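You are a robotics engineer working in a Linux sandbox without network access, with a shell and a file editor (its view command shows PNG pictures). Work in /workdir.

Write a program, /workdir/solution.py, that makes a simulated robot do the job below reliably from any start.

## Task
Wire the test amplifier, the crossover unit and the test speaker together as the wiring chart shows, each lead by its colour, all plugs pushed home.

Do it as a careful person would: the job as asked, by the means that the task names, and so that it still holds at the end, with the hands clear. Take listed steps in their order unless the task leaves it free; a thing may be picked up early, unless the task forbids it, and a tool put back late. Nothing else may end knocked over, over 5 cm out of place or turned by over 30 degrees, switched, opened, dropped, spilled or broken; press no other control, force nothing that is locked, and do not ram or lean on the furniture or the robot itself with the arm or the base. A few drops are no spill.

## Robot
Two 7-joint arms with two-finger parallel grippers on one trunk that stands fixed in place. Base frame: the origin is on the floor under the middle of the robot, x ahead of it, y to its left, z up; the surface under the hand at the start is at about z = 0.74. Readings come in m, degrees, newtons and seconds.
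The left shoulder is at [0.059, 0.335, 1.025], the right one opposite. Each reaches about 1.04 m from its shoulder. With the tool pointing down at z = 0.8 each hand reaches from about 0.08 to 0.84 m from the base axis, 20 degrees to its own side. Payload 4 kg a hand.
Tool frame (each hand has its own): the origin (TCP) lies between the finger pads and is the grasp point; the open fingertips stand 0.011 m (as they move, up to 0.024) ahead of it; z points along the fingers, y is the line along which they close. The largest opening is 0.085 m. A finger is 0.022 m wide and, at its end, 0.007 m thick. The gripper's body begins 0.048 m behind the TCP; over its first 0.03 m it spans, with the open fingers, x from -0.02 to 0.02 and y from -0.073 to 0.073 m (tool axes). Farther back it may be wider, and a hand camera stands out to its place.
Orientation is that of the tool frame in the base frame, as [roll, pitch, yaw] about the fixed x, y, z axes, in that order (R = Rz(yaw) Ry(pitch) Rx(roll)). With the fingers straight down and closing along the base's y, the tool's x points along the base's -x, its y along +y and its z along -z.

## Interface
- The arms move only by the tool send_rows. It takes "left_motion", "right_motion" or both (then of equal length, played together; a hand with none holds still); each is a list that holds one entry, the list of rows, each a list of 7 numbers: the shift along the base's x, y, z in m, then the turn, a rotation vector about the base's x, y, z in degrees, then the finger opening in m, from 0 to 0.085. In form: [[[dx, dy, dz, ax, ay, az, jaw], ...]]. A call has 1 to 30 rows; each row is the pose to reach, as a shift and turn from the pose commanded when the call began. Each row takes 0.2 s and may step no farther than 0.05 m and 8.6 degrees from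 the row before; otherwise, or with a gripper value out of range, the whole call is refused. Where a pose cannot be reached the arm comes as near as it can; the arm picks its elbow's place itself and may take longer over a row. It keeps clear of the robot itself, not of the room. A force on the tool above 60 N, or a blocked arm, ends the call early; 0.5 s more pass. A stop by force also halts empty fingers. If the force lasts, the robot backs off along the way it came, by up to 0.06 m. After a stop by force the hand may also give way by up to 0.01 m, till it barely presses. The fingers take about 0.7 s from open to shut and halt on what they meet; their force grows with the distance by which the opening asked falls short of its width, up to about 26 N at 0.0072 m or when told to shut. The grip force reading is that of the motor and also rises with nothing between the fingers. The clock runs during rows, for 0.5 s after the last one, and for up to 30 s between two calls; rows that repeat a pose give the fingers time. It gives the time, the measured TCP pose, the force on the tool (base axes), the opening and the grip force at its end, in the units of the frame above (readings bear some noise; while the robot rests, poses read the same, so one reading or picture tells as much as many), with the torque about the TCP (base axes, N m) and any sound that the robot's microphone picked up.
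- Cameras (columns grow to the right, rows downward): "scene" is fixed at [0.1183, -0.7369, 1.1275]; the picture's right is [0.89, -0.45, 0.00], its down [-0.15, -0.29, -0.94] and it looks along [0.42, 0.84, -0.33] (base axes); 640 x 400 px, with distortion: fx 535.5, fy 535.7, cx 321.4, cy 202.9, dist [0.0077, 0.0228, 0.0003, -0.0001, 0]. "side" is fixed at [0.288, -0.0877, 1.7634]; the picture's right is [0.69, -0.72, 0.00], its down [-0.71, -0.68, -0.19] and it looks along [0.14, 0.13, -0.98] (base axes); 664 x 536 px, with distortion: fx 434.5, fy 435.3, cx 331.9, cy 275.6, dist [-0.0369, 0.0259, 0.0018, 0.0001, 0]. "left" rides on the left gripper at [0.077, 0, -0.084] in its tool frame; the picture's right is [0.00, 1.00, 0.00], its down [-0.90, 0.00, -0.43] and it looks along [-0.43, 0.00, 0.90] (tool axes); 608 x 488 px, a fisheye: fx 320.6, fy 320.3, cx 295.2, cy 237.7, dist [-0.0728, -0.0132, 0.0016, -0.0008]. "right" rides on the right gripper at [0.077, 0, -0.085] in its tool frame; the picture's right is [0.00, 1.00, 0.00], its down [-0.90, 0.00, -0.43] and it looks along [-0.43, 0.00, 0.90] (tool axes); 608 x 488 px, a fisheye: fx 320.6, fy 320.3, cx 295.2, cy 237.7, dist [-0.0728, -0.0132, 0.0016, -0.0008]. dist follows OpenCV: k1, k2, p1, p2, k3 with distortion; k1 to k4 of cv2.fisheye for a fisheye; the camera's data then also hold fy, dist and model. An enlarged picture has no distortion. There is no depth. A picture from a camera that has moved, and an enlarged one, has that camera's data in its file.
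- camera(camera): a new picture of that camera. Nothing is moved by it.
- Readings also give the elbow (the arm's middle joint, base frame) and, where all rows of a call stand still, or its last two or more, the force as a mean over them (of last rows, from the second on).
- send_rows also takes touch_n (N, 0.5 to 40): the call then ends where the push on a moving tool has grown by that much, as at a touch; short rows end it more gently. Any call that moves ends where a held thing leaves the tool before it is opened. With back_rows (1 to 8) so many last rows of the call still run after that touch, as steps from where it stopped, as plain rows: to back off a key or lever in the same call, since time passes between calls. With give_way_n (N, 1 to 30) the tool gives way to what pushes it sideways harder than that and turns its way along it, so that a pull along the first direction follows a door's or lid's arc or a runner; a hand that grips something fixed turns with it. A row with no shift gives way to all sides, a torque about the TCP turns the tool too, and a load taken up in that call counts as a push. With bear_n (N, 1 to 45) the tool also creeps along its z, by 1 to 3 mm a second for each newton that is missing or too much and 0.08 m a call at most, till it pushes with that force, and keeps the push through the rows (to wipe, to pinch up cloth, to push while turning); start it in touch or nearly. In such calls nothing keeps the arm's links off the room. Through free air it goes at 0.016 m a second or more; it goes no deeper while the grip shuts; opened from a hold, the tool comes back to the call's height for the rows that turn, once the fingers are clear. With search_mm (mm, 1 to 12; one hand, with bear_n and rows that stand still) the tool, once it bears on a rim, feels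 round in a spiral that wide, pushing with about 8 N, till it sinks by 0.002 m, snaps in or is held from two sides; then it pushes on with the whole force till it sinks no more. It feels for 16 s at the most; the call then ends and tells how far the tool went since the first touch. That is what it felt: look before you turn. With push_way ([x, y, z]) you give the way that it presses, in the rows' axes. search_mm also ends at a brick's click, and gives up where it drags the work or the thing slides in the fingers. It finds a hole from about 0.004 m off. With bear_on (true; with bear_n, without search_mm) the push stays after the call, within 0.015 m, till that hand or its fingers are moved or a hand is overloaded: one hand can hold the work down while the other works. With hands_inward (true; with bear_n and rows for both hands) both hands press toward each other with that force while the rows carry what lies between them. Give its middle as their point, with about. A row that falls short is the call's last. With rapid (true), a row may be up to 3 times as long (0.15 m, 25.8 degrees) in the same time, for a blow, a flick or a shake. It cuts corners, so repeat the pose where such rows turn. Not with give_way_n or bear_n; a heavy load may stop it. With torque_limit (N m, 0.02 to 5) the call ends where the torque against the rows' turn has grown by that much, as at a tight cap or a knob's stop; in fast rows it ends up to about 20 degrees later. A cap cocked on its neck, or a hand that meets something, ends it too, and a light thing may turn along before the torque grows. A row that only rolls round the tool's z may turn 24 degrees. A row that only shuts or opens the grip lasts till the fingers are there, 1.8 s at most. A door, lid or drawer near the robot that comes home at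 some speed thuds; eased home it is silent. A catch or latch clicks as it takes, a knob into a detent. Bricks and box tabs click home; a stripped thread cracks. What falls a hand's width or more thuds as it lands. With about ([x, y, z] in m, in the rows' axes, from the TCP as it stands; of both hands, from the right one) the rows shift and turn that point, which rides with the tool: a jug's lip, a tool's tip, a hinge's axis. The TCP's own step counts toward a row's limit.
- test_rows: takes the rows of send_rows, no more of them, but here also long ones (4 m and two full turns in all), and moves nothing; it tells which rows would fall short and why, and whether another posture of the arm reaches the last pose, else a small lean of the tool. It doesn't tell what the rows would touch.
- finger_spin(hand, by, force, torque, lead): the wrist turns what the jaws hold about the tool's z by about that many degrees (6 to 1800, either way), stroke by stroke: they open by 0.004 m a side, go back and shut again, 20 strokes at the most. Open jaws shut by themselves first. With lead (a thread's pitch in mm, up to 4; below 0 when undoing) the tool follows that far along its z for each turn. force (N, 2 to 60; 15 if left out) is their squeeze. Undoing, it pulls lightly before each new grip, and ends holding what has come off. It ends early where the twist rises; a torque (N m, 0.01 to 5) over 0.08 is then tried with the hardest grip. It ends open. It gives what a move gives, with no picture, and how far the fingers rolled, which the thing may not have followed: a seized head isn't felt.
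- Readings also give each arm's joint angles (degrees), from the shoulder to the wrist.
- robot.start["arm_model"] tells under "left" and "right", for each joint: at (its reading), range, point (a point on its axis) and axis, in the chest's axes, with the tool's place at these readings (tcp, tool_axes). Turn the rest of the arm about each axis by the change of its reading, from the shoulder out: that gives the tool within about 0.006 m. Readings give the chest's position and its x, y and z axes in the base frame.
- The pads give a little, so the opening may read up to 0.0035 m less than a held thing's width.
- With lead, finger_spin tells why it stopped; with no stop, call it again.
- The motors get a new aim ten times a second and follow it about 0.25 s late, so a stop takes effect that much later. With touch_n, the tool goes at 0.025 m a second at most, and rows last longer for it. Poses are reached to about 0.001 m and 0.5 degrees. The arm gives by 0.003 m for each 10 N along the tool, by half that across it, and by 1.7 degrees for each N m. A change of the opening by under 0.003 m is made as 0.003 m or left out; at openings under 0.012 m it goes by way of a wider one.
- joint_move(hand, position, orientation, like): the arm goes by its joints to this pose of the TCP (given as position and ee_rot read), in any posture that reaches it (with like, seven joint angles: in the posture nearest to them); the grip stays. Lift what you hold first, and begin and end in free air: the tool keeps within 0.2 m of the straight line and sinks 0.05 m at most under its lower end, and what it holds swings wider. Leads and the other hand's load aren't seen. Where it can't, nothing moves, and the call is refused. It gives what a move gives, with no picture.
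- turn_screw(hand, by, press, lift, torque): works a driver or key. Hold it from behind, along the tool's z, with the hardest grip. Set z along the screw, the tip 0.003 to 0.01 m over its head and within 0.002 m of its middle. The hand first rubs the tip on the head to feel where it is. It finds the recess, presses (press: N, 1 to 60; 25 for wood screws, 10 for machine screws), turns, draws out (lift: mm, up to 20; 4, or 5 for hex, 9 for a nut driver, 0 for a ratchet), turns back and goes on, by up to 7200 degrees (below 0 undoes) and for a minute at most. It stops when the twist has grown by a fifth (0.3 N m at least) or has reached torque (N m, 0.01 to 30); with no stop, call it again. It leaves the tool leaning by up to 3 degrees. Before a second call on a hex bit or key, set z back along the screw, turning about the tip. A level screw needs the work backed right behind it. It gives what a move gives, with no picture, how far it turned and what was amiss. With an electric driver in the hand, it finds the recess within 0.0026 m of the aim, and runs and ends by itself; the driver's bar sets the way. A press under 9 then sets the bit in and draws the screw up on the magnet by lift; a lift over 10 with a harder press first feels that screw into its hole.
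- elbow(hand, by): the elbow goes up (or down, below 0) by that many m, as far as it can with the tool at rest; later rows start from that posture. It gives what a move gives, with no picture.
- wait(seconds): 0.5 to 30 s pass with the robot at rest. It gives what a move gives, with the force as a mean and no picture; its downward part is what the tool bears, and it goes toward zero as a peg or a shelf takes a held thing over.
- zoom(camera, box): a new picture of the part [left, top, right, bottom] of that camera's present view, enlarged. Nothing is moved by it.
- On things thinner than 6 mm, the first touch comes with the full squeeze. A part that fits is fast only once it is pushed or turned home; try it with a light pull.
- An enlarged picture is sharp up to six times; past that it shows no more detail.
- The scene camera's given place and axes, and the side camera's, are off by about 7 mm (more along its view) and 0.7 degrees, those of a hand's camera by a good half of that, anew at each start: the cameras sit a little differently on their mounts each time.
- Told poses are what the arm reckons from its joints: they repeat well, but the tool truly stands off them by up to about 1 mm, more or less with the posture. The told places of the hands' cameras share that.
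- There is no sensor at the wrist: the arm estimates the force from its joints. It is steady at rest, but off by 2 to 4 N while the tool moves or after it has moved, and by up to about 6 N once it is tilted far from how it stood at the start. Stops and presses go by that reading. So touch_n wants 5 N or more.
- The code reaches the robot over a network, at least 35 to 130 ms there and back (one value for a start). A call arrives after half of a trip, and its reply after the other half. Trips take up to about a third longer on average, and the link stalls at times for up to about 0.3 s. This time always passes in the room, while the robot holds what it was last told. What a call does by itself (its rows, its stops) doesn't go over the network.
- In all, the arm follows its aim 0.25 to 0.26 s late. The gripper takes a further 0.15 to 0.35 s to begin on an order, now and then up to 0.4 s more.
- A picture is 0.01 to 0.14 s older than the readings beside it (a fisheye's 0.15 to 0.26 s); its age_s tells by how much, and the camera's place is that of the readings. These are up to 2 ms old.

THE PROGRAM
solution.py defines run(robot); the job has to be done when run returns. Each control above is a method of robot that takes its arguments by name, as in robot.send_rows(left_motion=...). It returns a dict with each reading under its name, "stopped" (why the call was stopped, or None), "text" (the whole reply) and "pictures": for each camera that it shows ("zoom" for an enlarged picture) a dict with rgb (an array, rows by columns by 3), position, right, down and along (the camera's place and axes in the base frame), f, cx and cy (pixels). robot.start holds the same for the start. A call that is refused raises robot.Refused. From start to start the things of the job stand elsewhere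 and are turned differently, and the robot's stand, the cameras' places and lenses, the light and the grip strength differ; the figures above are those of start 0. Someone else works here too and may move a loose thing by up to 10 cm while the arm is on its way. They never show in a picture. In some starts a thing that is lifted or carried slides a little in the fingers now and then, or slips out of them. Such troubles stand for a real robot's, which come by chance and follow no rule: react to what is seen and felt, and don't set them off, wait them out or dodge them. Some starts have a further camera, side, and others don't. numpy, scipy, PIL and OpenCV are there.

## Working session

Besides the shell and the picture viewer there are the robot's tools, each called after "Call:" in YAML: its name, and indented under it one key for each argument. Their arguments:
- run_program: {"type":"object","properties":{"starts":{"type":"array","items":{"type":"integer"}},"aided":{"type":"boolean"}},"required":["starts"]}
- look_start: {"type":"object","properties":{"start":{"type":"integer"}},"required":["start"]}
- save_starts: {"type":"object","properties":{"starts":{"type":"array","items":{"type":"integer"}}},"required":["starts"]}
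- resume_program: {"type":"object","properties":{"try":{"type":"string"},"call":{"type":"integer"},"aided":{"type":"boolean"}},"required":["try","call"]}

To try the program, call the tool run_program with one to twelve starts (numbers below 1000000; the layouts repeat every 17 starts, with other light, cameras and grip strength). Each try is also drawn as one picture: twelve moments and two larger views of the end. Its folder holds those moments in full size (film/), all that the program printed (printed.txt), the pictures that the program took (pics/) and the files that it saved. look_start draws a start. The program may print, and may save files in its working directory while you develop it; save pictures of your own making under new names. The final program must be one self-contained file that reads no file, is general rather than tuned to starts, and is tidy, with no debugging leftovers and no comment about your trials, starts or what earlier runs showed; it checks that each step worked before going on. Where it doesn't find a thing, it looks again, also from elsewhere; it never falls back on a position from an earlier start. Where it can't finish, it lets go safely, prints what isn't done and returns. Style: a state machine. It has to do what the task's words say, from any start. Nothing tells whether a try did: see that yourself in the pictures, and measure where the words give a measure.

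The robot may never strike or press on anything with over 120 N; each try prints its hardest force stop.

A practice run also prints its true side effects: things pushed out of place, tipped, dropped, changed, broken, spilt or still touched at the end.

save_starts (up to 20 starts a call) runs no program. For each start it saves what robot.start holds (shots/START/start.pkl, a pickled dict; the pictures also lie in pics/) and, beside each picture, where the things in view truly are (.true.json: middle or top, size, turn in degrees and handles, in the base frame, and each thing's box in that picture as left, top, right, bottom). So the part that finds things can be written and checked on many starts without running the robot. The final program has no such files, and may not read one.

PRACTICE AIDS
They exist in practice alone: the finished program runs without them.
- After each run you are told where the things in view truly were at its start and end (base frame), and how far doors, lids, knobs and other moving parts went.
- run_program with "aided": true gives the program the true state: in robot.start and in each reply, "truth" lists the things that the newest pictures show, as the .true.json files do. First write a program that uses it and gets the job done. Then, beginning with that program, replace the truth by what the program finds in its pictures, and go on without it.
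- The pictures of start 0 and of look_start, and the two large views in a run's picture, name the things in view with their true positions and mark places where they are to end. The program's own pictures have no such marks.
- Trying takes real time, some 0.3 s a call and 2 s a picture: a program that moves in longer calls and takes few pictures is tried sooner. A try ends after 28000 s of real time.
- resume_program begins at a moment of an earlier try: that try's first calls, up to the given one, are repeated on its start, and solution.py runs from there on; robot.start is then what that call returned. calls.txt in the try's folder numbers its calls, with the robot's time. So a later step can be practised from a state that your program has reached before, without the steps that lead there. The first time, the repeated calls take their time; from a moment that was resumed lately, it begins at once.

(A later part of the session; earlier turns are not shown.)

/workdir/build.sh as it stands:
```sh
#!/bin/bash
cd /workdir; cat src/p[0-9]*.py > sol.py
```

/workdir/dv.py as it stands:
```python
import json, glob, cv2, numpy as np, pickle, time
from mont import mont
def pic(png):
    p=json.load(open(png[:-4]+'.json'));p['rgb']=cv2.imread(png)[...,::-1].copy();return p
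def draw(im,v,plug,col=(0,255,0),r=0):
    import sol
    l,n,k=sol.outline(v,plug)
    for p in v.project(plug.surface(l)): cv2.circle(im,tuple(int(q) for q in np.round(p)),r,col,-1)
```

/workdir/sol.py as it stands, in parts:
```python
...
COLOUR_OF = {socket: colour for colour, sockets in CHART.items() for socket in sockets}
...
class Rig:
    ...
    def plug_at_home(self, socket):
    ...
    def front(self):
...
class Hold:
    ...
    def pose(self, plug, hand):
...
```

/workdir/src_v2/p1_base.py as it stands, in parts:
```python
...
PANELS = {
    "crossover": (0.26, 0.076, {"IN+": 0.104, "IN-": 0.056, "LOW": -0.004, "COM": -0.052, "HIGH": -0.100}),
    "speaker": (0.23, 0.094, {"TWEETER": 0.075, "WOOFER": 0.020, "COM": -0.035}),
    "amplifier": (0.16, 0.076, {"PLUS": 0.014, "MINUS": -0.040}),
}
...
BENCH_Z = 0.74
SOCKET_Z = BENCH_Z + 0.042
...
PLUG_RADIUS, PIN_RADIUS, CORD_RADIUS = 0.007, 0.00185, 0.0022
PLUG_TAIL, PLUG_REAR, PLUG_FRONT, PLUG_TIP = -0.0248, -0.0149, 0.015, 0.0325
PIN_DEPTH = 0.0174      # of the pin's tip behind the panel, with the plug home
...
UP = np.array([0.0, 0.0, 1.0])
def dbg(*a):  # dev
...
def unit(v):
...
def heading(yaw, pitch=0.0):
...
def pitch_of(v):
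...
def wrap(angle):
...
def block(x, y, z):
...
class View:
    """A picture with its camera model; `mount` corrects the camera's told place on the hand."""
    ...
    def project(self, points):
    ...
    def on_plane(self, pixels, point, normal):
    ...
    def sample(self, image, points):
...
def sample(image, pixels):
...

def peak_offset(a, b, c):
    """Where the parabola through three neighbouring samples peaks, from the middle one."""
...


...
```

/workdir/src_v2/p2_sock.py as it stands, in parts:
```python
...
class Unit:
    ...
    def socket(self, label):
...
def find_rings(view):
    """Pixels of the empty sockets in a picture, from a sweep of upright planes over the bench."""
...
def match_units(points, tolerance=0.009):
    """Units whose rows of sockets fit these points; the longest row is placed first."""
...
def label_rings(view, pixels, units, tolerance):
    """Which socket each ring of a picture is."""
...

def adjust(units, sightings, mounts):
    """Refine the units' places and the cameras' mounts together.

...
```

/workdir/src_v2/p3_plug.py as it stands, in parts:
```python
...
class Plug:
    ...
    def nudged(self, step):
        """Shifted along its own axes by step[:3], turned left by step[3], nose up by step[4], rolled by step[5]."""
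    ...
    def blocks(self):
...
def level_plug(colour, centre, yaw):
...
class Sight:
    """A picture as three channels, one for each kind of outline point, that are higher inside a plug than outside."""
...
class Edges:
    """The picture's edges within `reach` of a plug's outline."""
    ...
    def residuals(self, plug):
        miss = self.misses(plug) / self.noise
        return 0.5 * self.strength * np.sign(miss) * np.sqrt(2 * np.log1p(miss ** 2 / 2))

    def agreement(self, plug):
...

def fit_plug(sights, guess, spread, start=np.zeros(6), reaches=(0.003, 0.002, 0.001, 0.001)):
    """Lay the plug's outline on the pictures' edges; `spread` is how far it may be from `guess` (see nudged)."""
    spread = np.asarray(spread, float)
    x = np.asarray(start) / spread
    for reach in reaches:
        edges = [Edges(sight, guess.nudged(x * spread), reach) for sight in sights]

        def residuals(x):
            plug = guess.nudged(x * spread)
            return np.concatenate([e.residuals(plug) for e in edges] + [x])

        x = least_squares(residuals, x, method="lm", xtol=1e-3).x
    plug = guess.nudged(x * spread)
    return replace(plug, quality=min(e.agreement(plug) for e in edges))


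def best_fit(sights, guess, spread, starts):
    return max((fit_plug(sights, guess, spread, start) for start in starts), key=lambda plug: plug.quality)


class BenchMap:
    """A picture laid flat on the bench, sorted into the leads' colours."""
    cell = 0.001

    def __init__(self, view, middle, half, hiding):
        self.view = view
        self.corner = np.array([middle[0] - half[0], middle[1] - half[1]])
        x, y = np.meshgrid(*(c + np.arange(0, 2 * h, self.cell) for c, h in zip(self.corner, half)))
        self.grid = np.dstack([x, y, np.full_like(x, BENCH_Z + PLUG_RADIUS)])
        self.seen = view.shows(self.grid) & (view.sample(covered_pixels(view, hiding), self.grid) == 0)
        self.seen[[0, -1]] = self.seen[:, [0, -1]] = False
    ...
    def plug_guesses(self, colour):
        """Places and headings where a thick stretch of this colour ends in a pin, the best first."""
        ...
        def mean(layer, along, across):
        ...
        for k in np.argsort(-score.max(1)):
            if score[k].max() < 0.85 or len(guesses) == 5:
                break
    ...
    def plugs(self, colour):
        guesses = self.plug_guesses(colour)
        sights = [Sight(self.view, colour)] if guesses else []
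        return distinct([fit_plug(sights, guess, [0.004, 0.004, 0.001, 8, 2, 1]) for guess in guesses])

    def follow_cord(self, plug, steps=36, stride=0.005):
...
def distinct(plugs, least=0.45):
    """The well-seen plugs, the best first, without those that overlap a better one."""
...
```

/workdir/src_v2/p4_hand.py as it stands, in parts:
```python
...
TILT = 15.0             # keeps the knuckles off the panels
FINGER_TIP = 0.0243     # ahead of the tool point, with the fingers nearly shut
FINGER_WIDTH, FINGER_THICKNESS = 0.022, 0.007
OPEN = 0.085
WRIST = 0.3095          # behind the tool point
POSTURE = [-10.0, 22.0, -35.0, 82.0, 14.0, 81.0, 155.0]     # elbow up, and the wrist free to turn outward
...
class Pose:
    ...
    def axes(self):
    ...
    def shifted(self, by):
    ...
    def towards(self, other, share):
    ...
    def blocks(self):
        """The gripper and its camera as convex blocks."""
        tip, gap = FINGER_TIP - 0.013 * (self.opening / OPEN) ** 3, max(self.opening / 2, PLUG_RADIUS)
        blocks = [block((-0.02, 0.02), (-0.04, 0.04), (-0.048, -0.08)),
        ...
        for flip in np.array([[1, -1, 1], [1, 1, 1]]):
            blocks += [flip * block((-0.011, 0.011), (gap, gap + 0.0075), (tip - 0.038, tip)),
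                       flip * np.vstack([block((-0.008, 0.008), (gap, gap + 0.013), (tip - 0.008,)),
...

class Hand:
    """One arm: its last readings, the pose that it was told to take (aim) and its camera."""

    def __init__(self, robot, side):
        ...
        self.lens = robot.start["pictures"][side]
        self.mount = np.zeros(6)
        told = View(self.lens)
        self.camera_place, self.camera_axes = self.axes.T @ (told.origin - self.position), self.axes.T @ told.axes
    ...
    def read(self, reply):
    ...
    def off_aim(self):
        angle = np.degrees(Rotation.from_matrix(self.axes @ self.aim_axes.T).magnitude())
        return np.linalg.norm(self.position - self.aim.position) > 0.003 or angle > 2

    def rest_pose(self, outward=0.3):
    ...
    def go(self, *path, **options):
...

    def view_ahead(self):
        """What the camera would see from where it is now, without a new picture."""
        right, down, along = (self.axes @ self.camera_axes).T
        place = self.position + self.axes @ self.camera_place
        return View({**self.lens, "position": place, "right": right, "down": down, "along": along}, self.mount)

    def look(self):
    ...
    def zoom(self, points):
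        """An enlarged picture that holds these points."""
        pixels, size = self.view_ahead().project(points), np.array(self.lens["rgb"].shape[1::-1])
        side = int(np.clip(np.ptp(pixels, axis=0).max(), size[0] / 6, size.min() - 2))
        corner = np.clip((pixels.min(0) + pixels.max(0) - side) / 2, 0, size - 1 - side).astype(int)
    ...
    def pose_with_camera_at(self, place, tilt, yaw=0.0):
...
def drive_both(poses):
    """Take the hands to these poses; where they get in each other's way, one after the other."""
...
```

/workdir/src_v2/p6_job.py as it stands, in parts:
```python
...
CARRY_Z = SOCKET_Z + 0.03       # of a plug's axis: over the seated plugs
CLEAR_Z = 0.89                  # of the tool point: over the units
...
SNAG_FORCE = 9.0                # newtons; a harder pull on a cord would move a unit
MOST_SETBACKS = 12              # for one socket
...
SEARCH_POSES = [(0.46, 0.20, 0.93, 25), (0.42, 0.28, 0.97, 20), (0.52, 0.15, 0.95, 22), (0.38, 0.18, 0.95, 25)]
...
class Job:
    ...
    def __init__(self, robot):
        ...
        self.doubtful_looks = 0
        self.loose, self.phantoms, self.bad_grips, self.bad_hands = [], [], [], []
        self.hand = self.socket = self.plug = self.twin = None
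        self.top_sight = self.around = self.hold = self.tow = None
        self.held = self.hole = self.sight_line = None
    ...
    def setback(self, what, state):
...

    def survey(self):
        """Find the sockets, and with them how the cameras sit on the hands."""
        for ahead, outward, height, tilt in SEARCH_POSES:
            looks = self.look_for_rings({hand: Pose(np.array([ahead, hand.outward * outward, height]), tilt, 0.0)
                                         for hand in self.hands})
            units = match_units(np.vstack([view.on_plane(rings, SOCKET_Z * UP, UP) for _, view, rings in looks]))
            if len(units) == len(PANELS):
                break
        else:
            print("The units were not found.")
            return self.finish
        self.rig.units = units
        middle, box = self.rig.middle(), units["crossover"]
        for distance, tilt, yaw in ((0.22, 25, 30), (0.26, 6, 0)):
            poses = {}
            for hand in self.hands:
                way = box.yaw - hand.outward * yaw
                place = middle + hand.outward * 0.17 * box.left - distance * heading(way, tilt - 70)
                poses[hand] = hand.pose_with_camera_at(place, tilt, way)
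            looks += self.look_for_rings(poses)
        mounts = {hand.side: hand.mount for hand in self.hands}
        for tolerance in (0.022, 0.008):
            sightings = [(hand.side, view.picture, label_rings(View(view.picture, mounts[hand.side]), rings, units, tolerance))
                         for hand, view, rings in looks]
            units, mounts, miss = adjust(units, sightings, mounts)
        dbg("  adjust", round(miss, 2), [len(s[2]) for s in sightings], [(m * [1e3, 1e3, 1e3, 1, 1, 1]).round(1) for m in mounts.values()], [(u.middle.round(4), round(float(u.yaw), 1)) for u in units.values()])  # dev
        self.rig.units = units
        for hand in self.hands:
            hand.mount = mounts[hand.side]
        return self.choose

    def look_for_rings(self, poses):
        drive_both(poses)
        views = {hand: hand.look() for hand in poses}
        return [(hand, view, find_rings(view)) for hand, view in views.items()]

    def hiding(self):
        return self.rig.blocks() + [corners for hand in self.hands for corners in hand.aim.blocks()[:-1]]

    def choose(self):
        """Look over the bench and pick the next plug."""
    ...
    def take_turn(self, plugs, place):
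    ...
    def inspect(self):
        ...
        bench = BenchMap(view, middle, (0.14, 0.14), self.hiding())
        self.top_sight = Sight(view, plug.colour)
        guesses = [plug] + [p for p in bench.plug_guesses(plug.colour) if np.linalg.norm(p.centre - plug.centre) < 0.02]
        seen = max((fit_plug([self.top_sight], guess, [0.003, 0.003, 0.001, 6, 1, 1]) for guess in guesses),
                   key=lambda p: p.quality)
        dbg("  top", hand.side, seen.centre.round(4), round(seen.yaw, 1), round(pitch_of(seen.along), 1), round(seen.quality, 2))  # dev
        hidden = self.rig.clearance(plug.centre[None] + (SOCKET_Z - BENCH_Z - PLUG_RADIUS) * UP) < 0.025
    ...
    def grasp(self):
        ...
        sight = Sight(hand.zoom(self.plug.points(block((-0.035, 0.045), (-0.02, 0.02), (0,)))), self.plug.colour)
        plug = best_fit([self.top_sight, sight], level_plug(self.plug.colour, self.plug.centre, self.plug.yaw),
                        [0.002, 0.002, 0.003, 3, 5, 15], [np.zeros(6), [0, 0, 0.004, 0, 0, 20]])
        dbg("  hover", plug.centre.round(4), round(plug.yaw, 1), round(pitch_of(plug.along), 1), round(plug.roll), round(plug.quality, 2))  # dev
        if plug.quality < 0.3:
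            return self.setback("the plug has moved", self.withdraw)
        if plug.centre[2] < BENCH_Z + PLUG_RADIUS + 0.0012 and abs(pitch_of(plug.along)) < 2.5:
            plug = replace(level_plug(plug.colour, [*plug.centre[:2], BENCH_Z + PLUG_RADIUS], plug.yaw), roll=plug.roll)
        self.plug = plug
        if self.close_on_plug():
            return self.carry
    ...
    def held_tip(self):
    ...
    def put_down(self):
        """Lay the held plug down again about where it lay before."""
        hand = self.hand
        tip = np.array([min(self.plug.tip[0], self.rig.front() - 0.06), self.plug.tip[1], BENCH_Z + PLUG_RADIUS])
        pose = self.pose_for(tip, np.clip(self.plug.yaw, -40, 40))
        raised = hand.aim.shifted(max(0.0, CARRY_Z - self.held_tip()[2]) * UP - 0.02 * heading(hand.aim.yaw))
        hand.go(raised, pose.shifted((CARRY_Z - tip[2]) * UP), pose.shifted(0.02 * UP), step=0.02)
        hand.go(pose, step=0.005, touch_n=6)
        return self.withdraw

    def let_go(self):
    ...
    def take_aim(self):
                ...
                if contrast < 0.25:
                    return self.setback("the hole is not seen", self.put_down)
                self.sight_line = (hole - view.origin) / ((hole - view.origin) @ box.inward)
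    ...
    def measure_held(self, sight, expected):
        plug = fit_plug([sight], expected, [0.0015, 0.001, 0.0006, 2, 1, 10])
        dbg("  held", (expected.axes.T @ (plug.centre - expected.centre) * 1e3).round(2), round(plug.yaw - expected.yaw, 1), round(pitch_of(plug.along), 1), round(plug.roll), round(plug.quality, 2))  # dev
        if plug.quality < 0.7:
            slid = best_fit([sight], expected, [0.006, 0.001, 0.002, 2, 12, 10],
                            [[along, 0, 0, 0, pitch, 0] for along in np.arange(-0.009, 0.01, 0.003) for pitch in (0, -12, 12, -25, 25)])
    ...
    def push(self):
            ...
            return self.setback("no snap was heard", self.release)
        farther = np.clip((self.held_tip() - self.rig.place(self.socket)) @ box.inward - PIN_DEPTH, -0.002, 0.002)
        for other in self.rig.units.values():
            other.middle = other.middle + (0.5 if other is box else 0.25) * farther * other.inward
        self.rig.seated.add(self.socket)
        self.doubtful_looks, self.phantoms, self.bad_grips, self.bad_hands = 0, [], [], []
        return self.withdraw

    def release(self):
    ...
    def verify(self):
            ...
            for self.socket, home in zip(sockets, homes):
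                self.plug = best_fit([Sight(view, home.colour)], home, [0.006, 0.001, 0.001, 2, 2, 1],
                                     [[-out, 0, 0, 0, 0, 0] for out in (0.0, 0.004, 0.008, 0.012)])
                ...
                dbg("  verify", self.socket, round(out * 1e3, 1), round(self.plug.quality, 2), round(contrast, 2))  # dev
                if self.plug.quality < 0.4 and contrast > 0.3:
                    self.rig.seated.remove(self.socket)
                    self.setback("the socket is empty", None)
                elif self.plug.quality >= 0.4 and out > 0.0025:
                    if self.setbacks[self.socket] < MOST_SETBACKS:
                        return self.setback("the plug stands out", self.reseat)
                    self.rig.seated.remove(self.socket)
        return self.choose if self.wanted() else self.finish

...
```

View /workdir/view/a.png

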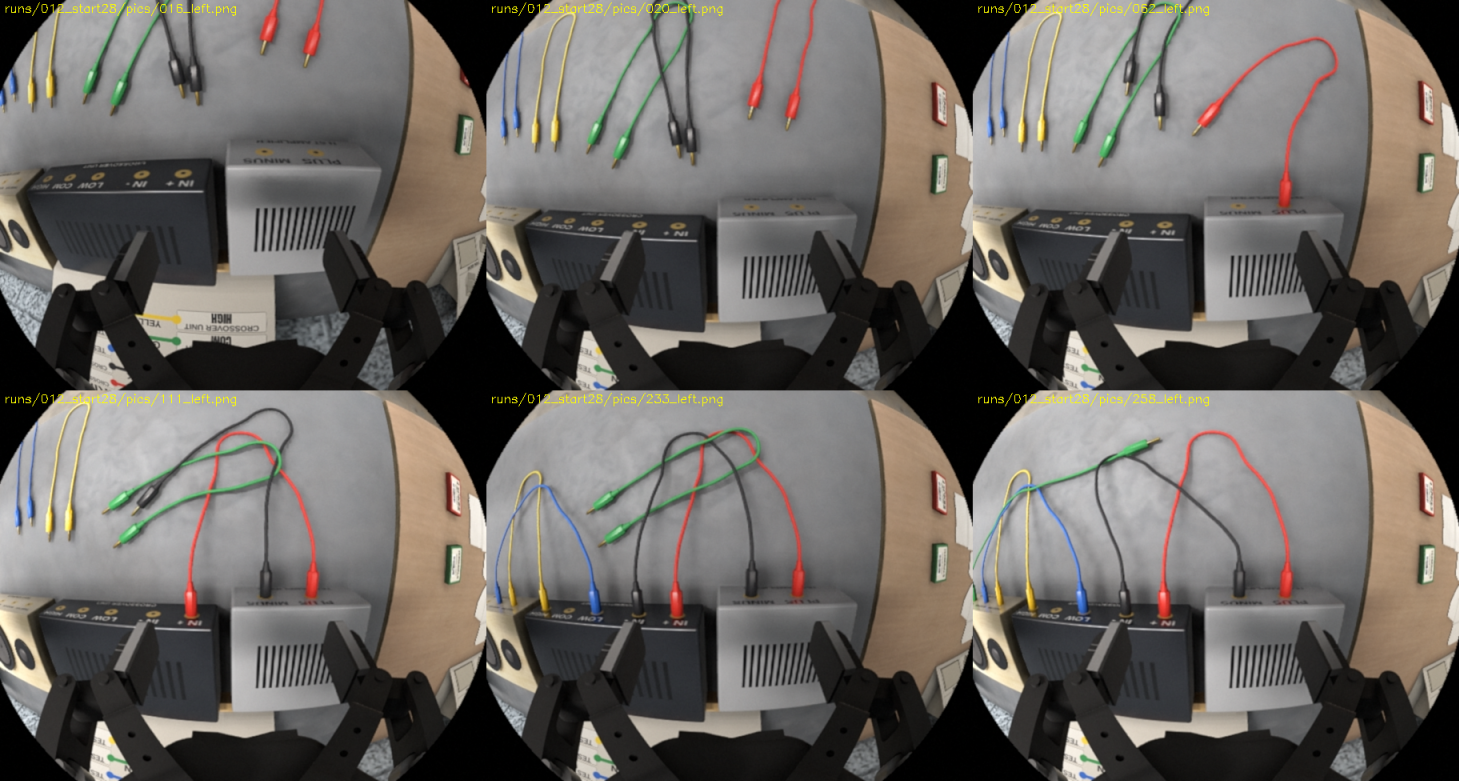

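```bash
cd /workdir && python3 - <<'E'
import re
def sub(f,a,b):
    s=open(f).read(); assert s.count(a)==1,(f,a,s.count(a)); open(f,'w').write(s.replace(a,b))

# ---- sockets: anchored adjustment and relocation
f='src/p2_sock.py'
s=open(f).read()
s=s[:s.index('def adjust(')]+'''def adjust(units, sightings, hands):
    """Refine the units' places and the mounts of the hands' cameras together; returns the units.

    `sightings` holds (hand, picture, labelled rings).
    """
    spread = np.array([0.004] * 3 + [0.4] * 3)

    def unpack(x):
        shifts = x[6 * len(hands):].reshape(-1, 4)
        return ({box.name: Unit(box.name, box.middle + 0.001 * s[:3], box.yaw + s[3]) for box, s in zip(units.values(), shifts)},
                {hand: x[6 * i:6 * i + 6] * spread for i, hand in enumerate(hands)})

    def residuals(x):
        new_units, mounts = unpack(x)
        misses = [View(picture, mounts[hand]).project([new_units[name].socket(label) for (name, label), _ in rings])
                  - [pixel for _, pixel in rings] for hand, picture, rings in sightings if rings]
        heights = [(box.middle[2] - SOCKET_Z) / 0.0007 for box in new_units.values()]
        return np.concatenate([0.6 * softened(np.vstack(misses).ravel()), x[:6 * len(hands)], heights]
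                              + [hand.finger_miss(mounts[hand]) / 0.0001 for hand in hands])

    start = np.concatenate([hand.mount / spread for hand in hands] + [np.zeros(4 * len(units))])
    units, mounts = unpack(least_squares(residuals, start).x)
    for hand in hands:
        hand.mount = mounts[hand]
    dbg("  adjust", [len(s[2]) for s in sightings], [(m * [1e3, 1e3, 1e3, 1, 1, 1]).round(1) for m in mounts.values()], [(u.middle.round(4), round(float(u.yaw), 1)) for u in units.values()], [np.abs(View(p, h.mount).project([units[n].socket(l) for (n, l), _ in r]) - [q for _, q in r]).mean().round(2) for h, p, r in sightings if r])  # dev
    return units


def relocated(box, marks):
    """The unit, moved so that its sockets lie on the most marks; `marks` holds for each label where it may be.

    None unless two sockets at least agree.
    """
    best, best_score = None, 1.2
    for label, points in marks.items():
        for point, swing in itertools.product(points, range(-15, 16)):
            guess = replace(box, yaw=box.yaw + swing)
            guess.middle = box.middle + point - guess.socket(label)
            misses = np.array([min(own - guess.socket(other), key=np.linalg.norm) for other, own in marks.items() if len(own)])
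            fits = np.clip(1 - np.sum(misses ** 2, axis=1) / 0.007 ** 2, 0, 1)
            score = fits.sum() - 4 * np.linalg.norm(guess.middle - box.middle) - abs(swing) / 60
            if score > best_score:
                best, best_score = replace(guess, middle=guess.middle + fits @ misses / fits.sum()), score
    return best
'''
open(f,'w').write(s)

f='src/p1_base.py'
sub(f,'''def peak_offset(''','''def softened(misses):
    """Residuals whose squares grow only slowly beyond 1, so that wrong matches count little."""
    return np.sign(misses) * np.sqrt(2 * np.log1p(misses ** 2 / 2))


def peak_offset(''')

f='src/p3_plug.py'
sub(f,'''        miss = self.misses(plug) / self.noise
        return 0.5 * self.strength * np.sign(miss) * np.sqrt(2 * np.log1p(miss ** 2 / 2))
''','''        return 0.5 * self.strength * softened(self.misses(plug) / self.noise)
''')
sub(f,'''def fit_plug(sights, guess, spread, start=np.zeros(6), reaches=(0.003, 0.002, 0.001, 0.001)):
    """Lay the plug's outline on the pictures' edges; `spread` is how far it may be from `guess` (see nudged)."""
    spread = np.asarray(spread, float)
    x = np.asarray(start) / spread
    for reach in reaches:
        edges = [Edges(sight, guess.nudged(x * spread), reach) for sight in sights]

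        def residuals(x):
            plug = guess.nudged(x * spread)
            return np.concatenate([e.residuals(plug) for e in edges] + [x])

        x = least_squares(residuals, x, method="lm", xtol=1e-3).x
    plug = guess.nudged(x * spread)
    return replace(plug, quality=min(e.agreement(plug) for e in edges))


def best_fit(sights, guess, spread, starts):
    return max((fit_plug(sights, guess, spread, start) for start in starts), key=lambda plug: plug.quality)
''','''def fit_plug(sight, guess, spread, start=np.zeros(6)):
    """Lay the plug's outline on the picture's edges; `spread` is how far it may be from `guess` (see nudged)."""
    spread = np.asarray(spread, float)
    x = np.asarray(start) / spread
    for reach in (0.003, 0.002, 0.001, 0.001):
        edges = Edges(sight, guess.nudged(x * spread), reach)
        x = least_squares(lambda x: np.append(edges.residuals(guess.nudged(x * spread)), x), x, method="lm", xtol=1e-3).x
    plug = guess.nudged(x * spread)
    return replace(plug, quality=edges.agreement(plug))


def best_fit(sight, guess, spread, starts):
    return max((fit_plug(sight, guess, spread, start) for start in starts), key=lambda plug: plug.quality)
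''')
sub(f,'''    """A picture laid flat on the bench, sorted into the leads' colours."""
    cell = 0.001

    def __init__(self, view, middle, half, hiding):
        self.view = view
''','''    """A picture laid flat at the height of the loose plugs, or of the seated ones, sorted into the leads' colours."""
    cell = 0.001

    def __init__(self, view, middle, half, hiding, seated=False):
        self.view, self.seated = view, seated
''')
sub(f,"np.full_like(x, BENCH_Z + PLUG_RADIUS)])\n        self.seen","np.full_like(x, SOCKET_Z if seated else BENCH_Z + PLUG_RADIUS)])\n        self.seen")
sub(f,'''        guesses = self.plug_guesses(colour)
        sights = [Sight(self.view, colour)] if guesses else []
        return distinct([fit_plug(sights, guess, [0.004, 0.004, 0.001, 8, 2, 1]) for guess in guesses])
''','''        sight = Sight(self.view, colour)
        return distinct([fit_plug(sight, replace(guess, pin_shows=not self.seated), [0.004, 0.004, 0.001, 8, 2, 1])
                         for guess in self.plug_guesses(colour)])
''')

f='src/p4_hand.py'
sub(f,'''FINGER_TIP = 0.0243     # ahead of the tool point, with the fingers nearly shut
FINGER_WIDTH, FINGER_THICKNESS = 0.022, 0.007
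''','''FINGER_TIP = 0.0243     # ahead of the tool point, with the fingers nearly shut
OPEN_FINGER_TIP = 0.011
FINGER_WIDTH, FINGER_THICKNESS = 0.022, 0.0075
''')
sub(f,"tip, gap = FINGER_TIP - 0.013 * (self.opening / OPEN) ** 3, max(self.opening / 2, PLUG_RADIUS)",
 "tip = FINGER_TIP + (OPEN_FINGER_TIP - FINGER_TIP) * (self.opening / OPEN) ** 3\n        gap = max(self.opening / 2, PLUG_RADIUS)")
sub(f,"(gap, gap + 0.0075)","(gap, gap + FINGER_THICKNESS)")
sub(f,'''class Hand:
''','''def finger_outline(grown):
    """Points along the open fingertips' silhouette as the hand's camera sees it, in the tool's frame."""
    half, tip = FINGER_WIDTH / 2 + grown, OPEN_FINGER_TIP + grown
    inner, outer = OPEN / 2 - grown, OPEN / 2 + FINGER_THICKNESS + grown
    corners = np.array([[half, outer, tip - 0.006], [half, outer, tip], [half, inner, tip], [-half, inner, tip],
                        [-half, inner, tip - 0.016]])
    points = (corners[:-1] + np.linspace(0.2, 0.8, 6)[:, None, None] * np.diff(corners, axis=0)).reshape(-1, 3)
    return np.vstack([points, points * [1, -1, 1]])


class Hand:
''')
sub(f,'''        self.mount = np.zeros(6)
        told''','''        self.mount, self.tool_point_seen = np.zeros(6), None
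        told''')
sub(f,"        return np.linalg.norm(self.position - self.aim.position) > 0.003 or angle > 2\n",
"""        give = np.linalg.norm(self.force) * np.array([0.0006, 0.2])
        return np.linalg.norm(self.position - self.aim.position) > 0.003 + give[0] or angle > 2 + give[1]
""")
sub(f,'''    def view_ahead(self):
        """What the camera would see from where it is now, without a new picture."""
        right, down, along = (self.axes @ self.camera_axes).T
        place = self.position + self.axes @ self.camera_place
        return View({**self.lens, "position": place, "right": right, "down": down, "along": along}, self.mount)
''','''    def own_view(self, mount):
        """The camera's model in the tool's frame."""
        right, down, along = self.camera_axes.T
        return View({**self.lens, "position": self.camera_place, "right": right, "down": down, "along": along}, mount)

    def find_fingers(self, views):
        """Note where the camera sees the tool point, from pictures of the open fingers against the bench."""
        light = np.max([cv2.GaussianBlur(view.rgb.mean(-1, dtype=np.float32), (0, 0), 0.7) for view in views], axis=0)
        view, shift = self.own_view(self.mount), np.zeros(3)
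        for span in (0.007, 0.001):
            shifts = shift + block(*[np.linspace(-span, span, 29)] * 3)
            outside, inside = (view.sample(light, finger_outline(grown) + shifts[:, None]) for grown in (0.0004, -0.0004))
            steps = (outside - inside) / np.median(light)
            best = np.argmax(np.minimum(steps, 0.5).sum(1))
            shift = shifts[best]
        dbg("  fingers", self.side, (shift * 1e3).round(2), np.percentile(steps[best], [10, 25, 50]).round(2))  # dev
        if np.percentile(steps[best], 25) > 0.08:
            self.tool_point_seen = (shift - view.origin) @ view.axes

    def finger_miss(self, mount):
        """How far a camera with this mount would see the tool point from where it was seen."""
        view = self.own_view(mount)
        return np.zeros(3) if self.tool_point_seen is None else self.tool_point_seen + view.origin @ view.axes
''')
sub(f,'''        pixels, size = self.view_ahead().project(points), np.array(self.lens["rgb"].shape[1::-1])
''','''        pixels = self.own_view(self.mount).project((points - self.position) @ self.axes)
        size = np.array(self.lens["rgb"].shape[1::-1])
''')

f='src/p6_job.py'
s=open(f).read()
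a=s.index('    def survey(self):'); b=s.index('    def look_for_rings(')
s=s[:a]+'''    def survey(self):
        """Find the three units by their rows of sockets."""
        for ahead, outward, height, tilt in SEARCH_POSES:
            self.looks = self.look_for_rings({hand: Pose(np.array([ahead, hand.outward * outward, height]), tilt, 0.0)
                                              for hand in self.hands})
            self.rig.units = match_units(np.vstack([view.on_plane(rings, SOCKET_Z * UP, UP) for _, view, rings in self.looks]))
            if len(self.rig.units) == len(PANELS):
                return self.calibrate
        print("The units were not found.")
        return self.finish

    def calibrate(self):
        """See the sockets from more sides, and the fingertips, to learn how the cameras sit on the hands."""
        middle, box = self.rig.middle(), self.rig.units["crossover"]
        for distance, tilt, yaw in ((0.22, 25, 30), (0.26, 6, 0)):
            poses = {}
            for hand in self.hands:
                way = box.yaw - hand.outward * yaw
                place = middle + hand.outward * 0.17 * box.left - distance * heading(way, tilt - 70)
                poses[hand] = hand.pose_with_camera_at(place, tilt, way)
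            self.looks += self.look_for_rings(poses)
        self.fit_rig(0.022)
        views = {hand: [] for hand in self.hands}
        for before, outward in ((0.19, 0.22), (0.22, 0.25)):
            drive_both({hand: Pose(np.array([self.rig.front() - before, hand.outward * outward, CLEAR_Z]), -15.0, 0.0)
                        for hand in self.hands})
            for hand in self.hands:
                views[hand].append(hand.look())
        for hand in self.hands:
            hand.find_fingers(views[hand])
        self.fit_rig(0.008)
        return self.choose

    def fit_rig(self, tolerance):
        sightings = [(hand, view.picture, label_rings(View(view.picture, hand.mount), rings, self.rig.units, tolerance))
                     for hand, view, rings in self.looks]
        self.rig.units = adjust(self.rig.units, sightings, self.hands)

    def relocate(self):
        """A unit is not where it was: find it again by its empty sockets and its seated plugs."""
        box = self.rig.unit(self.socket)
        homes = {label: self.rig.plug_at_home((box.name, label)) for label in PANELS[box.name][2]}
        for before, aside in ((0.15, 0.0), (0.22, 0.06), (0.12, -0.06)):
            self.take_turn(list(homes.values()), box.middle + [-before, aside, 0.25])
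            view = self.hand.look()
            rings = view.on_plane(find_rings(view), SOCKET_Z * UP, UP)
            level = BenchMap(view, box.middle, (0.15, 0.25), self.hand.aim.blocks()[:-1], seated=True)
            marks = {label: np.vstack([rings] + [plug.points([PLUG_TIP - PIN_DEPTH, 0, 0]) for plug in level.plugs(home.colour)
                                                 if abs(wrap(plug.yaw - box.yaw)) < 25 and (box.name, label) in self.rig.seated])
                     for label, home in homes.items()}
            found = relocated(box, marks)
            dbg("  relocate", box, found, {k: len(v) for k, v in marks.items()})  # dev
            if found:
                self.rig.units[box.name] = replace(found, middle=np.append(found.middle[:2], box.middle[2]))
                break
        return self.choose

'''+s[b:]
open(f,'w').write(s)
sub(f,"        self.loose, self.phantoms, self.bad_grips, self.bad_hands = [], [], [], []\n","        self.looks, self.loose, self.phantoms, self.bad_grips, self.bad_hands = [], [], [], [], []\n        self.snapped = set()\n")
sub(f,"        self.top_sight = self.around = self.hold = self.tow = None","        self.around = self.hold = self.tow = None")
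sub(f,"        self.top_sight = Sight(view, plug.colour)\n","        sight = Sight(view, plug.colour)\n")
sub(f,'''        seen = max((fit_plug([self.top_sight], guess, [0.003, 0.003, 0.001, 6, 1, 1]) for guess in guesses),
                   key=lambda p: p.quality)
''','''        seen = max((fit_plug(sight, guess, [0.003, 0.003, 0.001, 6, 1, 1]) for guess in guesses), key=lambda p: p.quality)
''')
sub(f,'''        plug = best_fit([self.top_sight, sight], level_plug(self.plug.colour, self.plug.centre, self.plug.yaw),
                        [0.002, 0.002, 0.003, 3, 5, 15], [np.zeros(6), [0, 0, 0.004, 0, 0, 20]])
        dbg("  hover", plug.centre.round(4), round(plug.yaw, 1), round(pitch_of(plug.along), 1), round(plug.roll), round(plug.quality, 2))  # dev
        if plug.quality < 0.3:
            return self.setback("the plug has moved", self.withdraw)
        if plug.centre[2] < BENCH_Z + PLUG_RADIUS + 0.0012 and abs(pitch_of(plug.along)) < 2.5:
            plug = replace(level_plug(plug.colour, [*plug.centre[:2], BENCH_Z + PLUG_RADIUS], plug.yaw), roll=plug.roll)
        self.plug = plug
''','''        guess = level_plug(self.plug.colour, [*self.plug.centre[:2], BENCH_Z + PLUG_RADIUS], self.plug.yaw)
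        flat = fit_plug(sight, guess, [0.002, 0.002, 0.0002, 3, 0.5, 15])
        propped = best_fit(sight, guess, [0.001, 0.001, 0.004, 2, 6, 15],
                           [[0, 0, height, 0, pitch, 0] for height in (0.002, 0.005) for pitch in (-7, 0, 7)])
        for plug in (flat, propped): dbg("  hover", ((guess.axes.T @ (plug.centre - guess.centre)) * 1e3).round(1), round(plug.yaw - guess.yaw, 1), round(pitch_of(plug.along), 1), round(plug.roll), round(plug.quality, 2))  # dev
        raised = propped.centre[2] > guess.centre[2] + 0.001 and propped.quality > flat.quality + 0.03
        self.plug = plug = propped if raised else flat
        if plug.quality < 0.35:
            return self.setback("the plug has moved", self.withdraw)
''')
sub(f,'''        """Lay the held plug down again about where it lay before."""
''','''        """Lay the held plug down again about where it lay before or, if its cord holds it back, on the way there."""
''')
sub(f,'''        raised = hand.aim.shifted(max(0.0, CARRY_Z - self.held_tip()[2]) * UP - 0.02 * heading(hand.aim.yaw))
        hand.go(raised, pose.shifted((CARRY_Z - tip[2]) * UP), pose.shifted(0.02 * UP), step=0.02)
        hand.go(pose, step=0.005, touch_n=6)
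        return self.withdraw
''','''        back = min(0.0, self.rig.front() - 0.07 - self.held_tip()[0])
        raised = hand.aim.shifted(np.array([back, 0.0, max(0.0, CARRY_Z - self.held_tip()[2])]))
        hand.go(raised, step=0.02, touch_n=SNAG_FORCE)
        if not hand.go(pose.shifted((CARRY_Z - tip[2]) * UP), step=0.02, touch_n=5):
            hand.go(hand.aim.towards(raised, 0.3), step=0.02)
        hand.go(hand.aim.shifted((tip[2] + 0.001 - self.held_tip()[2]) * UP), step=0.005, touch_n=6)
        return self.withdraw

    def put_down_and_relocate(self):
        self.put_down()
        self.let_go()
        return self.relocate
''')
sub(f,'''self.setback("the hole is not seen", self.put_down)''','''self.setback("the hole is not seen", self.put_down_and_relocate)''')
sub(f,"plug = fit_plug([sight], expected,","plug = fit_plug(sight, expected,")
sub(f,"slid = best_fit([sight], expected,","slid = best_fit(sight, expected,")
sub(f,'''        farther = np.clip((self.held_tip() - self.rig.place(self.socket)) @ box.inward - PIN_DEPTH, -0.002, 0.002)
        for other in self.rig.units.values():
            other.middle = other.middle + (0.5 if other is box else 0.25) * farther * other.inward
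        self.rig.seated.add(self.socket)
''','''        self.rig.seated.add(self.socket)
        self.snapped.add(self.socket)
''')
sub(f,'''        self.rig.seated.add(self.socket)
        self.let_go()
''','''        self.rig.seated.add(self.socket)
        self.snapped.discard(self.socket)
        self.let_go()
''')
sub(f,"self.plug = best_fit([Sight(view, home.colour)], home,","self.plug = best_fit(Sight(view, home.colour), home,")
sub(f,'''                if self.plug.quality < 0.4 and contrast > 0.3:
                    self.rig.seated.remove(self.socket)
                    self.setback("the socket is empty", None)
                elif self.plug.quality >= 0.4 and out > 0.0025:
                    if self.setbacks[self.socket] < MOST_SETBACKS:
                        return self.setback("the plug stands out", self.reseat)
                    self.rig.seated.remove(self.socket)
''','''                seen = self.plug.quality > 0.4
                if seen and out < (0.0035 if self.socket in self.snapped else 0.002):
                    continue
                if self.setbacks[self.socket] >= MOST_SETBACKS or (not seen and contrast > 0.3):
                    self.rig.seated.remove(self.socket)
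                    self.setback("the plug is not in the socket", None)
                elif seen:
                    return self.setback("the plug stands out", self.reseat)
                else:
                    return self.setback("neither the plug nor the socket is seen", self.relocate)
''')
E
./build.sh && python3 -c "import sol" && cat > t8.py <<'E'
import glob,re,sol
from sol import *
from dv import pic
# offline check of relocation on recorded overview pictures
for d in ['runs/012_start28','runs/012_start10','runs/012_start22']:
    L=[l for l in open(d+'/log.txt') if 'adjust' in l][0]
    arr=[np.array([float(x) for x in m.split(',')]) for m in re.findall(r'array\(\[([^\]]*)\]',L)]
    yaws=[float(x) for x in re.findall(r'\]\), (-?[\d.]+)\)',L)]
    mounts=dict(zip(('left','right'),[a/[1e3,1e3,1e3,1,1,1] for a in arr[:2]]))
    units={n:Unit(n,m,y) for n,m,y in zip(PANELS,arr[2:],yaws)}
    for side,names in (('left',('amplifier','crossover')),('right',('speaker','crossover'))):
        for f in sorted(glob.glob(d+f'/pics/*_{side}.png'))[-7::3]:
            view=View(pic(f),mounts[side]); rings=view.on_plane(find_rings(view),SOCKET_Z*UP,UP)
            for n in names:
                box=units[n]; off=Unit(n,box.middle+[0.02,-0.03,0],box.yaw+5)
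                level=BenchMap(view,box.middle,(0.15,0.25),[],seated=True)
                marks={l:np.vstack([rings]+[p.points([PLUG_TIP-PIN_DEPTH,0,0]) for p in level.plugs(COLOUR_OF[n,l]) if abs(wrap(p.yaw-off.yaw))<25]) for l in PANELS[n][2]}
                r=relocated(off,marks)
                print(f[-24:],n,len(rings),[len(v)-len(rings) for v in marks.values()],r and (((r.middle-box.middle)*1e3).round(1),round(r.yaw-box.yaw,1)))
E
time python3 t8.py
```

```text
tart28/pics/170_left.png amplifier 1 [2, 1] None
tart28/pics/170_left.png crossover 1 [2, 2, 1, 0, 2] (array([0.8, 0.2, 0.2]), -1.0)
tart28/pics/233_left.png amplifier 1 [2, 1] None
tart28/pics/233_left.png crossover 1 [2, 1, 2, 0, 1] (array([ 0.2, -0.7, -0.2]), 0.0)
tart28/pics/317_left.png amplifier 2 [2, 1] None
tart28/pics/317_left.png crossover 2 [2, 2, 2, 1, 1] (array([ 0. , -0.8, -0. ]), 0.0)
art28/pics/171_right.png speaker 5 [2, 0, 0] (array([-0.1, -0. ,  0.3]), 0.0)
art28/pics/171_right.png crossover 5 [1, 0, 1, 0, 2] (array([-0.6,  1.1,  0. ]), 1.0)
art28/pics/234_right.png speaker 2 [2, 1, 0] (array([ 0.3, -0.2,  0.1]), 0.0)
art28/pics/234_right.png crossover 2 [1, 0, 2, 0, 2] (array([-0.2,  0.5,  0.2]), 1.0)
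art28/pics/318_right.png speaker 0 [2, 1, 2] (array([-3.2,  5.1,  0. ]), -2.0)
art28/pics/318_right.png crossover 0 [1, 0, 2, 1, 2] (array([0.4, 0.7, 0. ]), 0.0)
tart10/pics/112_left.png amplifier 4 [2, 3] (array([-0.4, -0.1, -0.5]), 0.0)
tart10/pics/112_left.png crossover 4 [2, 3, 2, 1, 2] (array([ 0.3, -0.2,  0. ]), 1.0)
tart10/pics/206_left.png amplifier 2 [1, 2] (array([-0.7, -0.2, -0.5]), 0.0)
tart10/pics/206_left.png crossover 2 [1, 2, 2, 1, 2] (array([ 0. , -0.4, -0. ]), 0.0)
tart10/pics/284_left.png amplifier 0 [2, 1] None
tart10/pics/284_left.png crossover 0 [2, 2, 2, 1, 1] (array([-0.7, -1. , -0.2]), 0.0)
art10/pics/113_right.png speaker 0 [2, 1, 2] (array([ 0.6, -0.6, -0.1]), -0.0)
art10/pics/113_right.png crossover 0 [2, 2, 2, 2, 2] (array([-0.5,  0.1,  0. ]), 1.0)
art10/pics/207_right.png speaker 0 [2, 1, 2] (array([-4.2, -0.5, -0.1]), -4.0)
art10/pics/207_right.png crossover 0 [1, 2, 2, 1, 2] (array([ 0.6, -0. ,  0.3]), 1.0)
art10/pics/285_right.png speaker 0 [2, 1, 2] (array([ 0.6, -0.5,  0. ]), -0.0)
art10/pics/285_right.png crossover 0 [2, 1, 2, 1, 2] (array([ 0.1, -0. ,  0.3]), 1.0)
tart22/pics/089_left.png amplifier 8 [2, 3] (array([-0.9, -0.3, -0.4]), 1.0)
tart22/pics/089_left.png crossover 8 [1, 2, 1, 2, 2] (array([-0.2, -0.3, -0.1]), 0.0)
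tart22/pics/157_left.png amplifier 5 [2, 3] None
tart22/pics/157_left.png crossover 5 [1, 2, 2, 2, 1] (array([-0.1, -0.4, -0.4]), 0.0)
tart22/pics/222_left.png amplifier 3 [1, 4] None
tart22/pics/222_left.png crossover 3 [1, 2, 2, 1, 1] (array([ 0.1, -1.2, -0.4]), -1.0)
art22/pics/090_right.png speaker 3 [2, 2, 0] (array([ 0.5, -0.4,  0.1]), 0.0)
art22/pics/090_right.png crossover 3 [1, 1, 0, 2, 2] (array([-0.2,  0. , -0. ]), 1.0)
art22/pics/158_right.png speaker 1 [2, 1, 0] (array([ 0.3, -0.5, -0.2]), 0.0)
art22/pics/158_right.png crossover 1 [1, 0, 2, 2, 2] (array([-0.2,  1. , -0.5]), 0.0)
art22/pics/223_right.png speaker 1 [2, 1, 2] (array([-7.2, -0.1, -0.2]), -6.0)
art22/pics/223_right.png crossover 1 [1, 1, 2, 1, 2] (array([-0.4,  1.6, -0.4]), 0.0)
real	0m49.074s
user	0m49.504s
sys	0m0.560s
```

```bash
cd /workdir && python3 - <<'E'
def sub(f,a,b):
    s=open(f).read(); assert s.count(a)==1,(f,a,s.count(a)); open(f,'w').write(s.replace(a,b))
f='src/p3_plug.py'
sub(f,'''        sight = Sight(self.view, colour)
        return distinct([fit_plug(sight, replace(guess, pin_shows=not self.seated), [0.004, 0.004, 0.001, 8, 2, 1])
                         for guess in self.plug_guesses(colour)])
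''','''        sight = Sight(self.view, colour)
        starts = [[along, 0, 0, 0, 0, 0] for along in ((-0.008, -0.004, 0, 0.004, 0.008) if self.seated else (0,))]
        return distinct([best_fit(sight, replace(guess, pin_shows=not self.seated), [0.004, 0.004, 0.001, 8, 2, 1], starts)
                         for guess in self.plug_guesses(colour)])
''')
sub(f,"if score[k].max() < 0.85 or len(guesses) == 5:","if score[k].max() < (0.6 if self.seated else 0.85) or len(guesses) == 5:")
E
./build.sh; time python3 t8.py | awk '{$1=substr($1,4); print}' | grep -v crossover
```

```text
t28/pics/170_left.png amplifier 1 [2, 1] None
t28/pics/233_left.png amplifier 1 [2, 1] None
t28/pics/317_left.png amplifier 2 [2, 1] None
28/pics/171_right.png speaker 5 [2, 0, 0] (array([-0.1, -0. , 0.3]), 0.0)
28/pics/234_right.png speaker 2 [2, 1, 0] (array([ 0.1, -0.2, 0.2]), 0.0)
28/pics/318_right.png speaker 0 [2, 1, 2] (array([-4.1, 5.2, 0. ]), -2.0)
t10/pics/112_left.png amplifier 4 [2, 3] (array([-0.4, -0.1, -0.5]), 0.0)
t10/pics/206_left.png amplifier 2 [1, 2] (array([-0.7, -0.2, -0.5]), 0.0)
t10/pics/284_left.png amplifier 0 [2, 2] None
10/pics/113_right.png speaker 0 [2, 1, 2] (array([ 0.4, -0.6, -0.1]), -0.0)
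10/pics/207_right.png speaker 0 [2, 1, 2] (array([-4.8, -0.5, -0.1]), -5.0)
10/pics/285_right.png speaker 0 [2, 1, 2] (array([-3.1, -0.5, -0.1]), -3.0)
t22/pics/089_left.png amplifier 8 [2, 2] (array([-0.9, -0.3, -0.4]), 1.0)
t22/pics/157_left.png amplifier 5 [2, 2] None
t22/pics/222_left.png amplifier 3 [1, 3] None
22/pics/090_right.png speaker 3 [2, 2, 0] (array([ 1. , -0.4, 0.1]), 1.0)
22/pics/158_right.png speaker 1 [2, 1, 0] (array([ 0.7, -0.4, -0.2]), 1.0)
22/pics/223_right.png speaker 1 [2, 1, 2] (array([-7. , -0. , -0.3]), -5.0)
real	1m37.754s
user	1m38.198s
sys	0m0.536s
```

```bash
cd /workdir && cat > t9.py <<'E'
import glob,re,sol
from sol import *
from dv import pic,draw
def load(d):
    L=[l for l in open(d+'/log.txt') if 'adjust' in l][-1]
    arr=[np.array([float(x) for x in m.split(',')]) for m in re.findall(r'array\(\[([^\]]*)\]',L)]
    yaws=[float(x) for x in re.findall(r'\]\), (-?[\d.]+)\)',L)]
    mounts=dict(zip(('left','right'),[a/[1e3,1e3,1e3,1,1,1] for a in arr[:2]]))
    return mounts,{n:Unit(n,m,y) for n,m,y in zip(PANELS,arr[2:],yaws)}
if __name__=='__main__':
  ims=[]
  for d,f,side,n,c in [('runs/012_start28','170_left','left','amplifier','black'),('runs/012_start22','157_left','left','amplifier','black'),('runs/012_start22','223_right','right','speaker','yellow')]:
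    mounts,units=load(d); view=View(pic(f'{d}/pics/{f}.png'),mounts[side]); box=units[n]
    level=BenchMap(view,box.middle,(0.1,0.13),[],seated=True)
    im=view.sample(view.rgb,level.grid)[...,::-1].copy(); lay=cv2.cvtColor((level.colours[c]*255).astype(np.uint8),cv2.COLOR_GRAY2BGR)
    for p in level.plug_guesses(c):
        a,b=[tuple(int(x) for x in (q[:2]-level.corner)/level.cell) for q in (p.centre,p.tip)]; cv2.arrowedLine(lay,a,b,(0,0,255))
    for p in level.plugs(c):
        a,b=[tuple(int(x) for x in (q[:2]-level.corner)/level.cell) for q in (p.centre,p.tip)]; cv2.arrowedLine(lay,a,b,(0,255,0)); print(p.centre-box.middle,p.yaw,p.quality)
    ims.append(np.vstack([im,lay]))
  cv2.imwrite('view/a.png',cv2.resize(np.hstack(ims),None,fx=2,fy=2))
E
python3 t9.py
```

```text
[ 0.03658363 -0.08557417  0.00044867] -177.26477428669577 0.7552714347839355
[ 7.59550083e-02 -8.59212031e-02  9.45227712e-05] -3.478998105181217 0.6869529485702515
[0.05140511 0.05416482 0.00019169] -140.2503156746174 0.6664308905601501
[ 0.06245256  0.10983473 -0.00073755] 39.136462006533264 0.9445163607597351
[ 0.08255118 -0.08175069 -0.00040242] 13.628002554890696 0.678654670715332
[ 0.02108333  0.04343935 -0.0004181 ] 170.92422322478225 0.6309607625007629
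[ 0.01431758 -0.09248083 -0.00039149] 74.1089146814178 0.6308372020721436
[-0.0118583   0.07544829 -0.00011521] -2.2352517895553916 0.9872238636016846
[-0.07362187  0.07573336 -0.00018735] -177.7938153146762 0.5492458939552307
```

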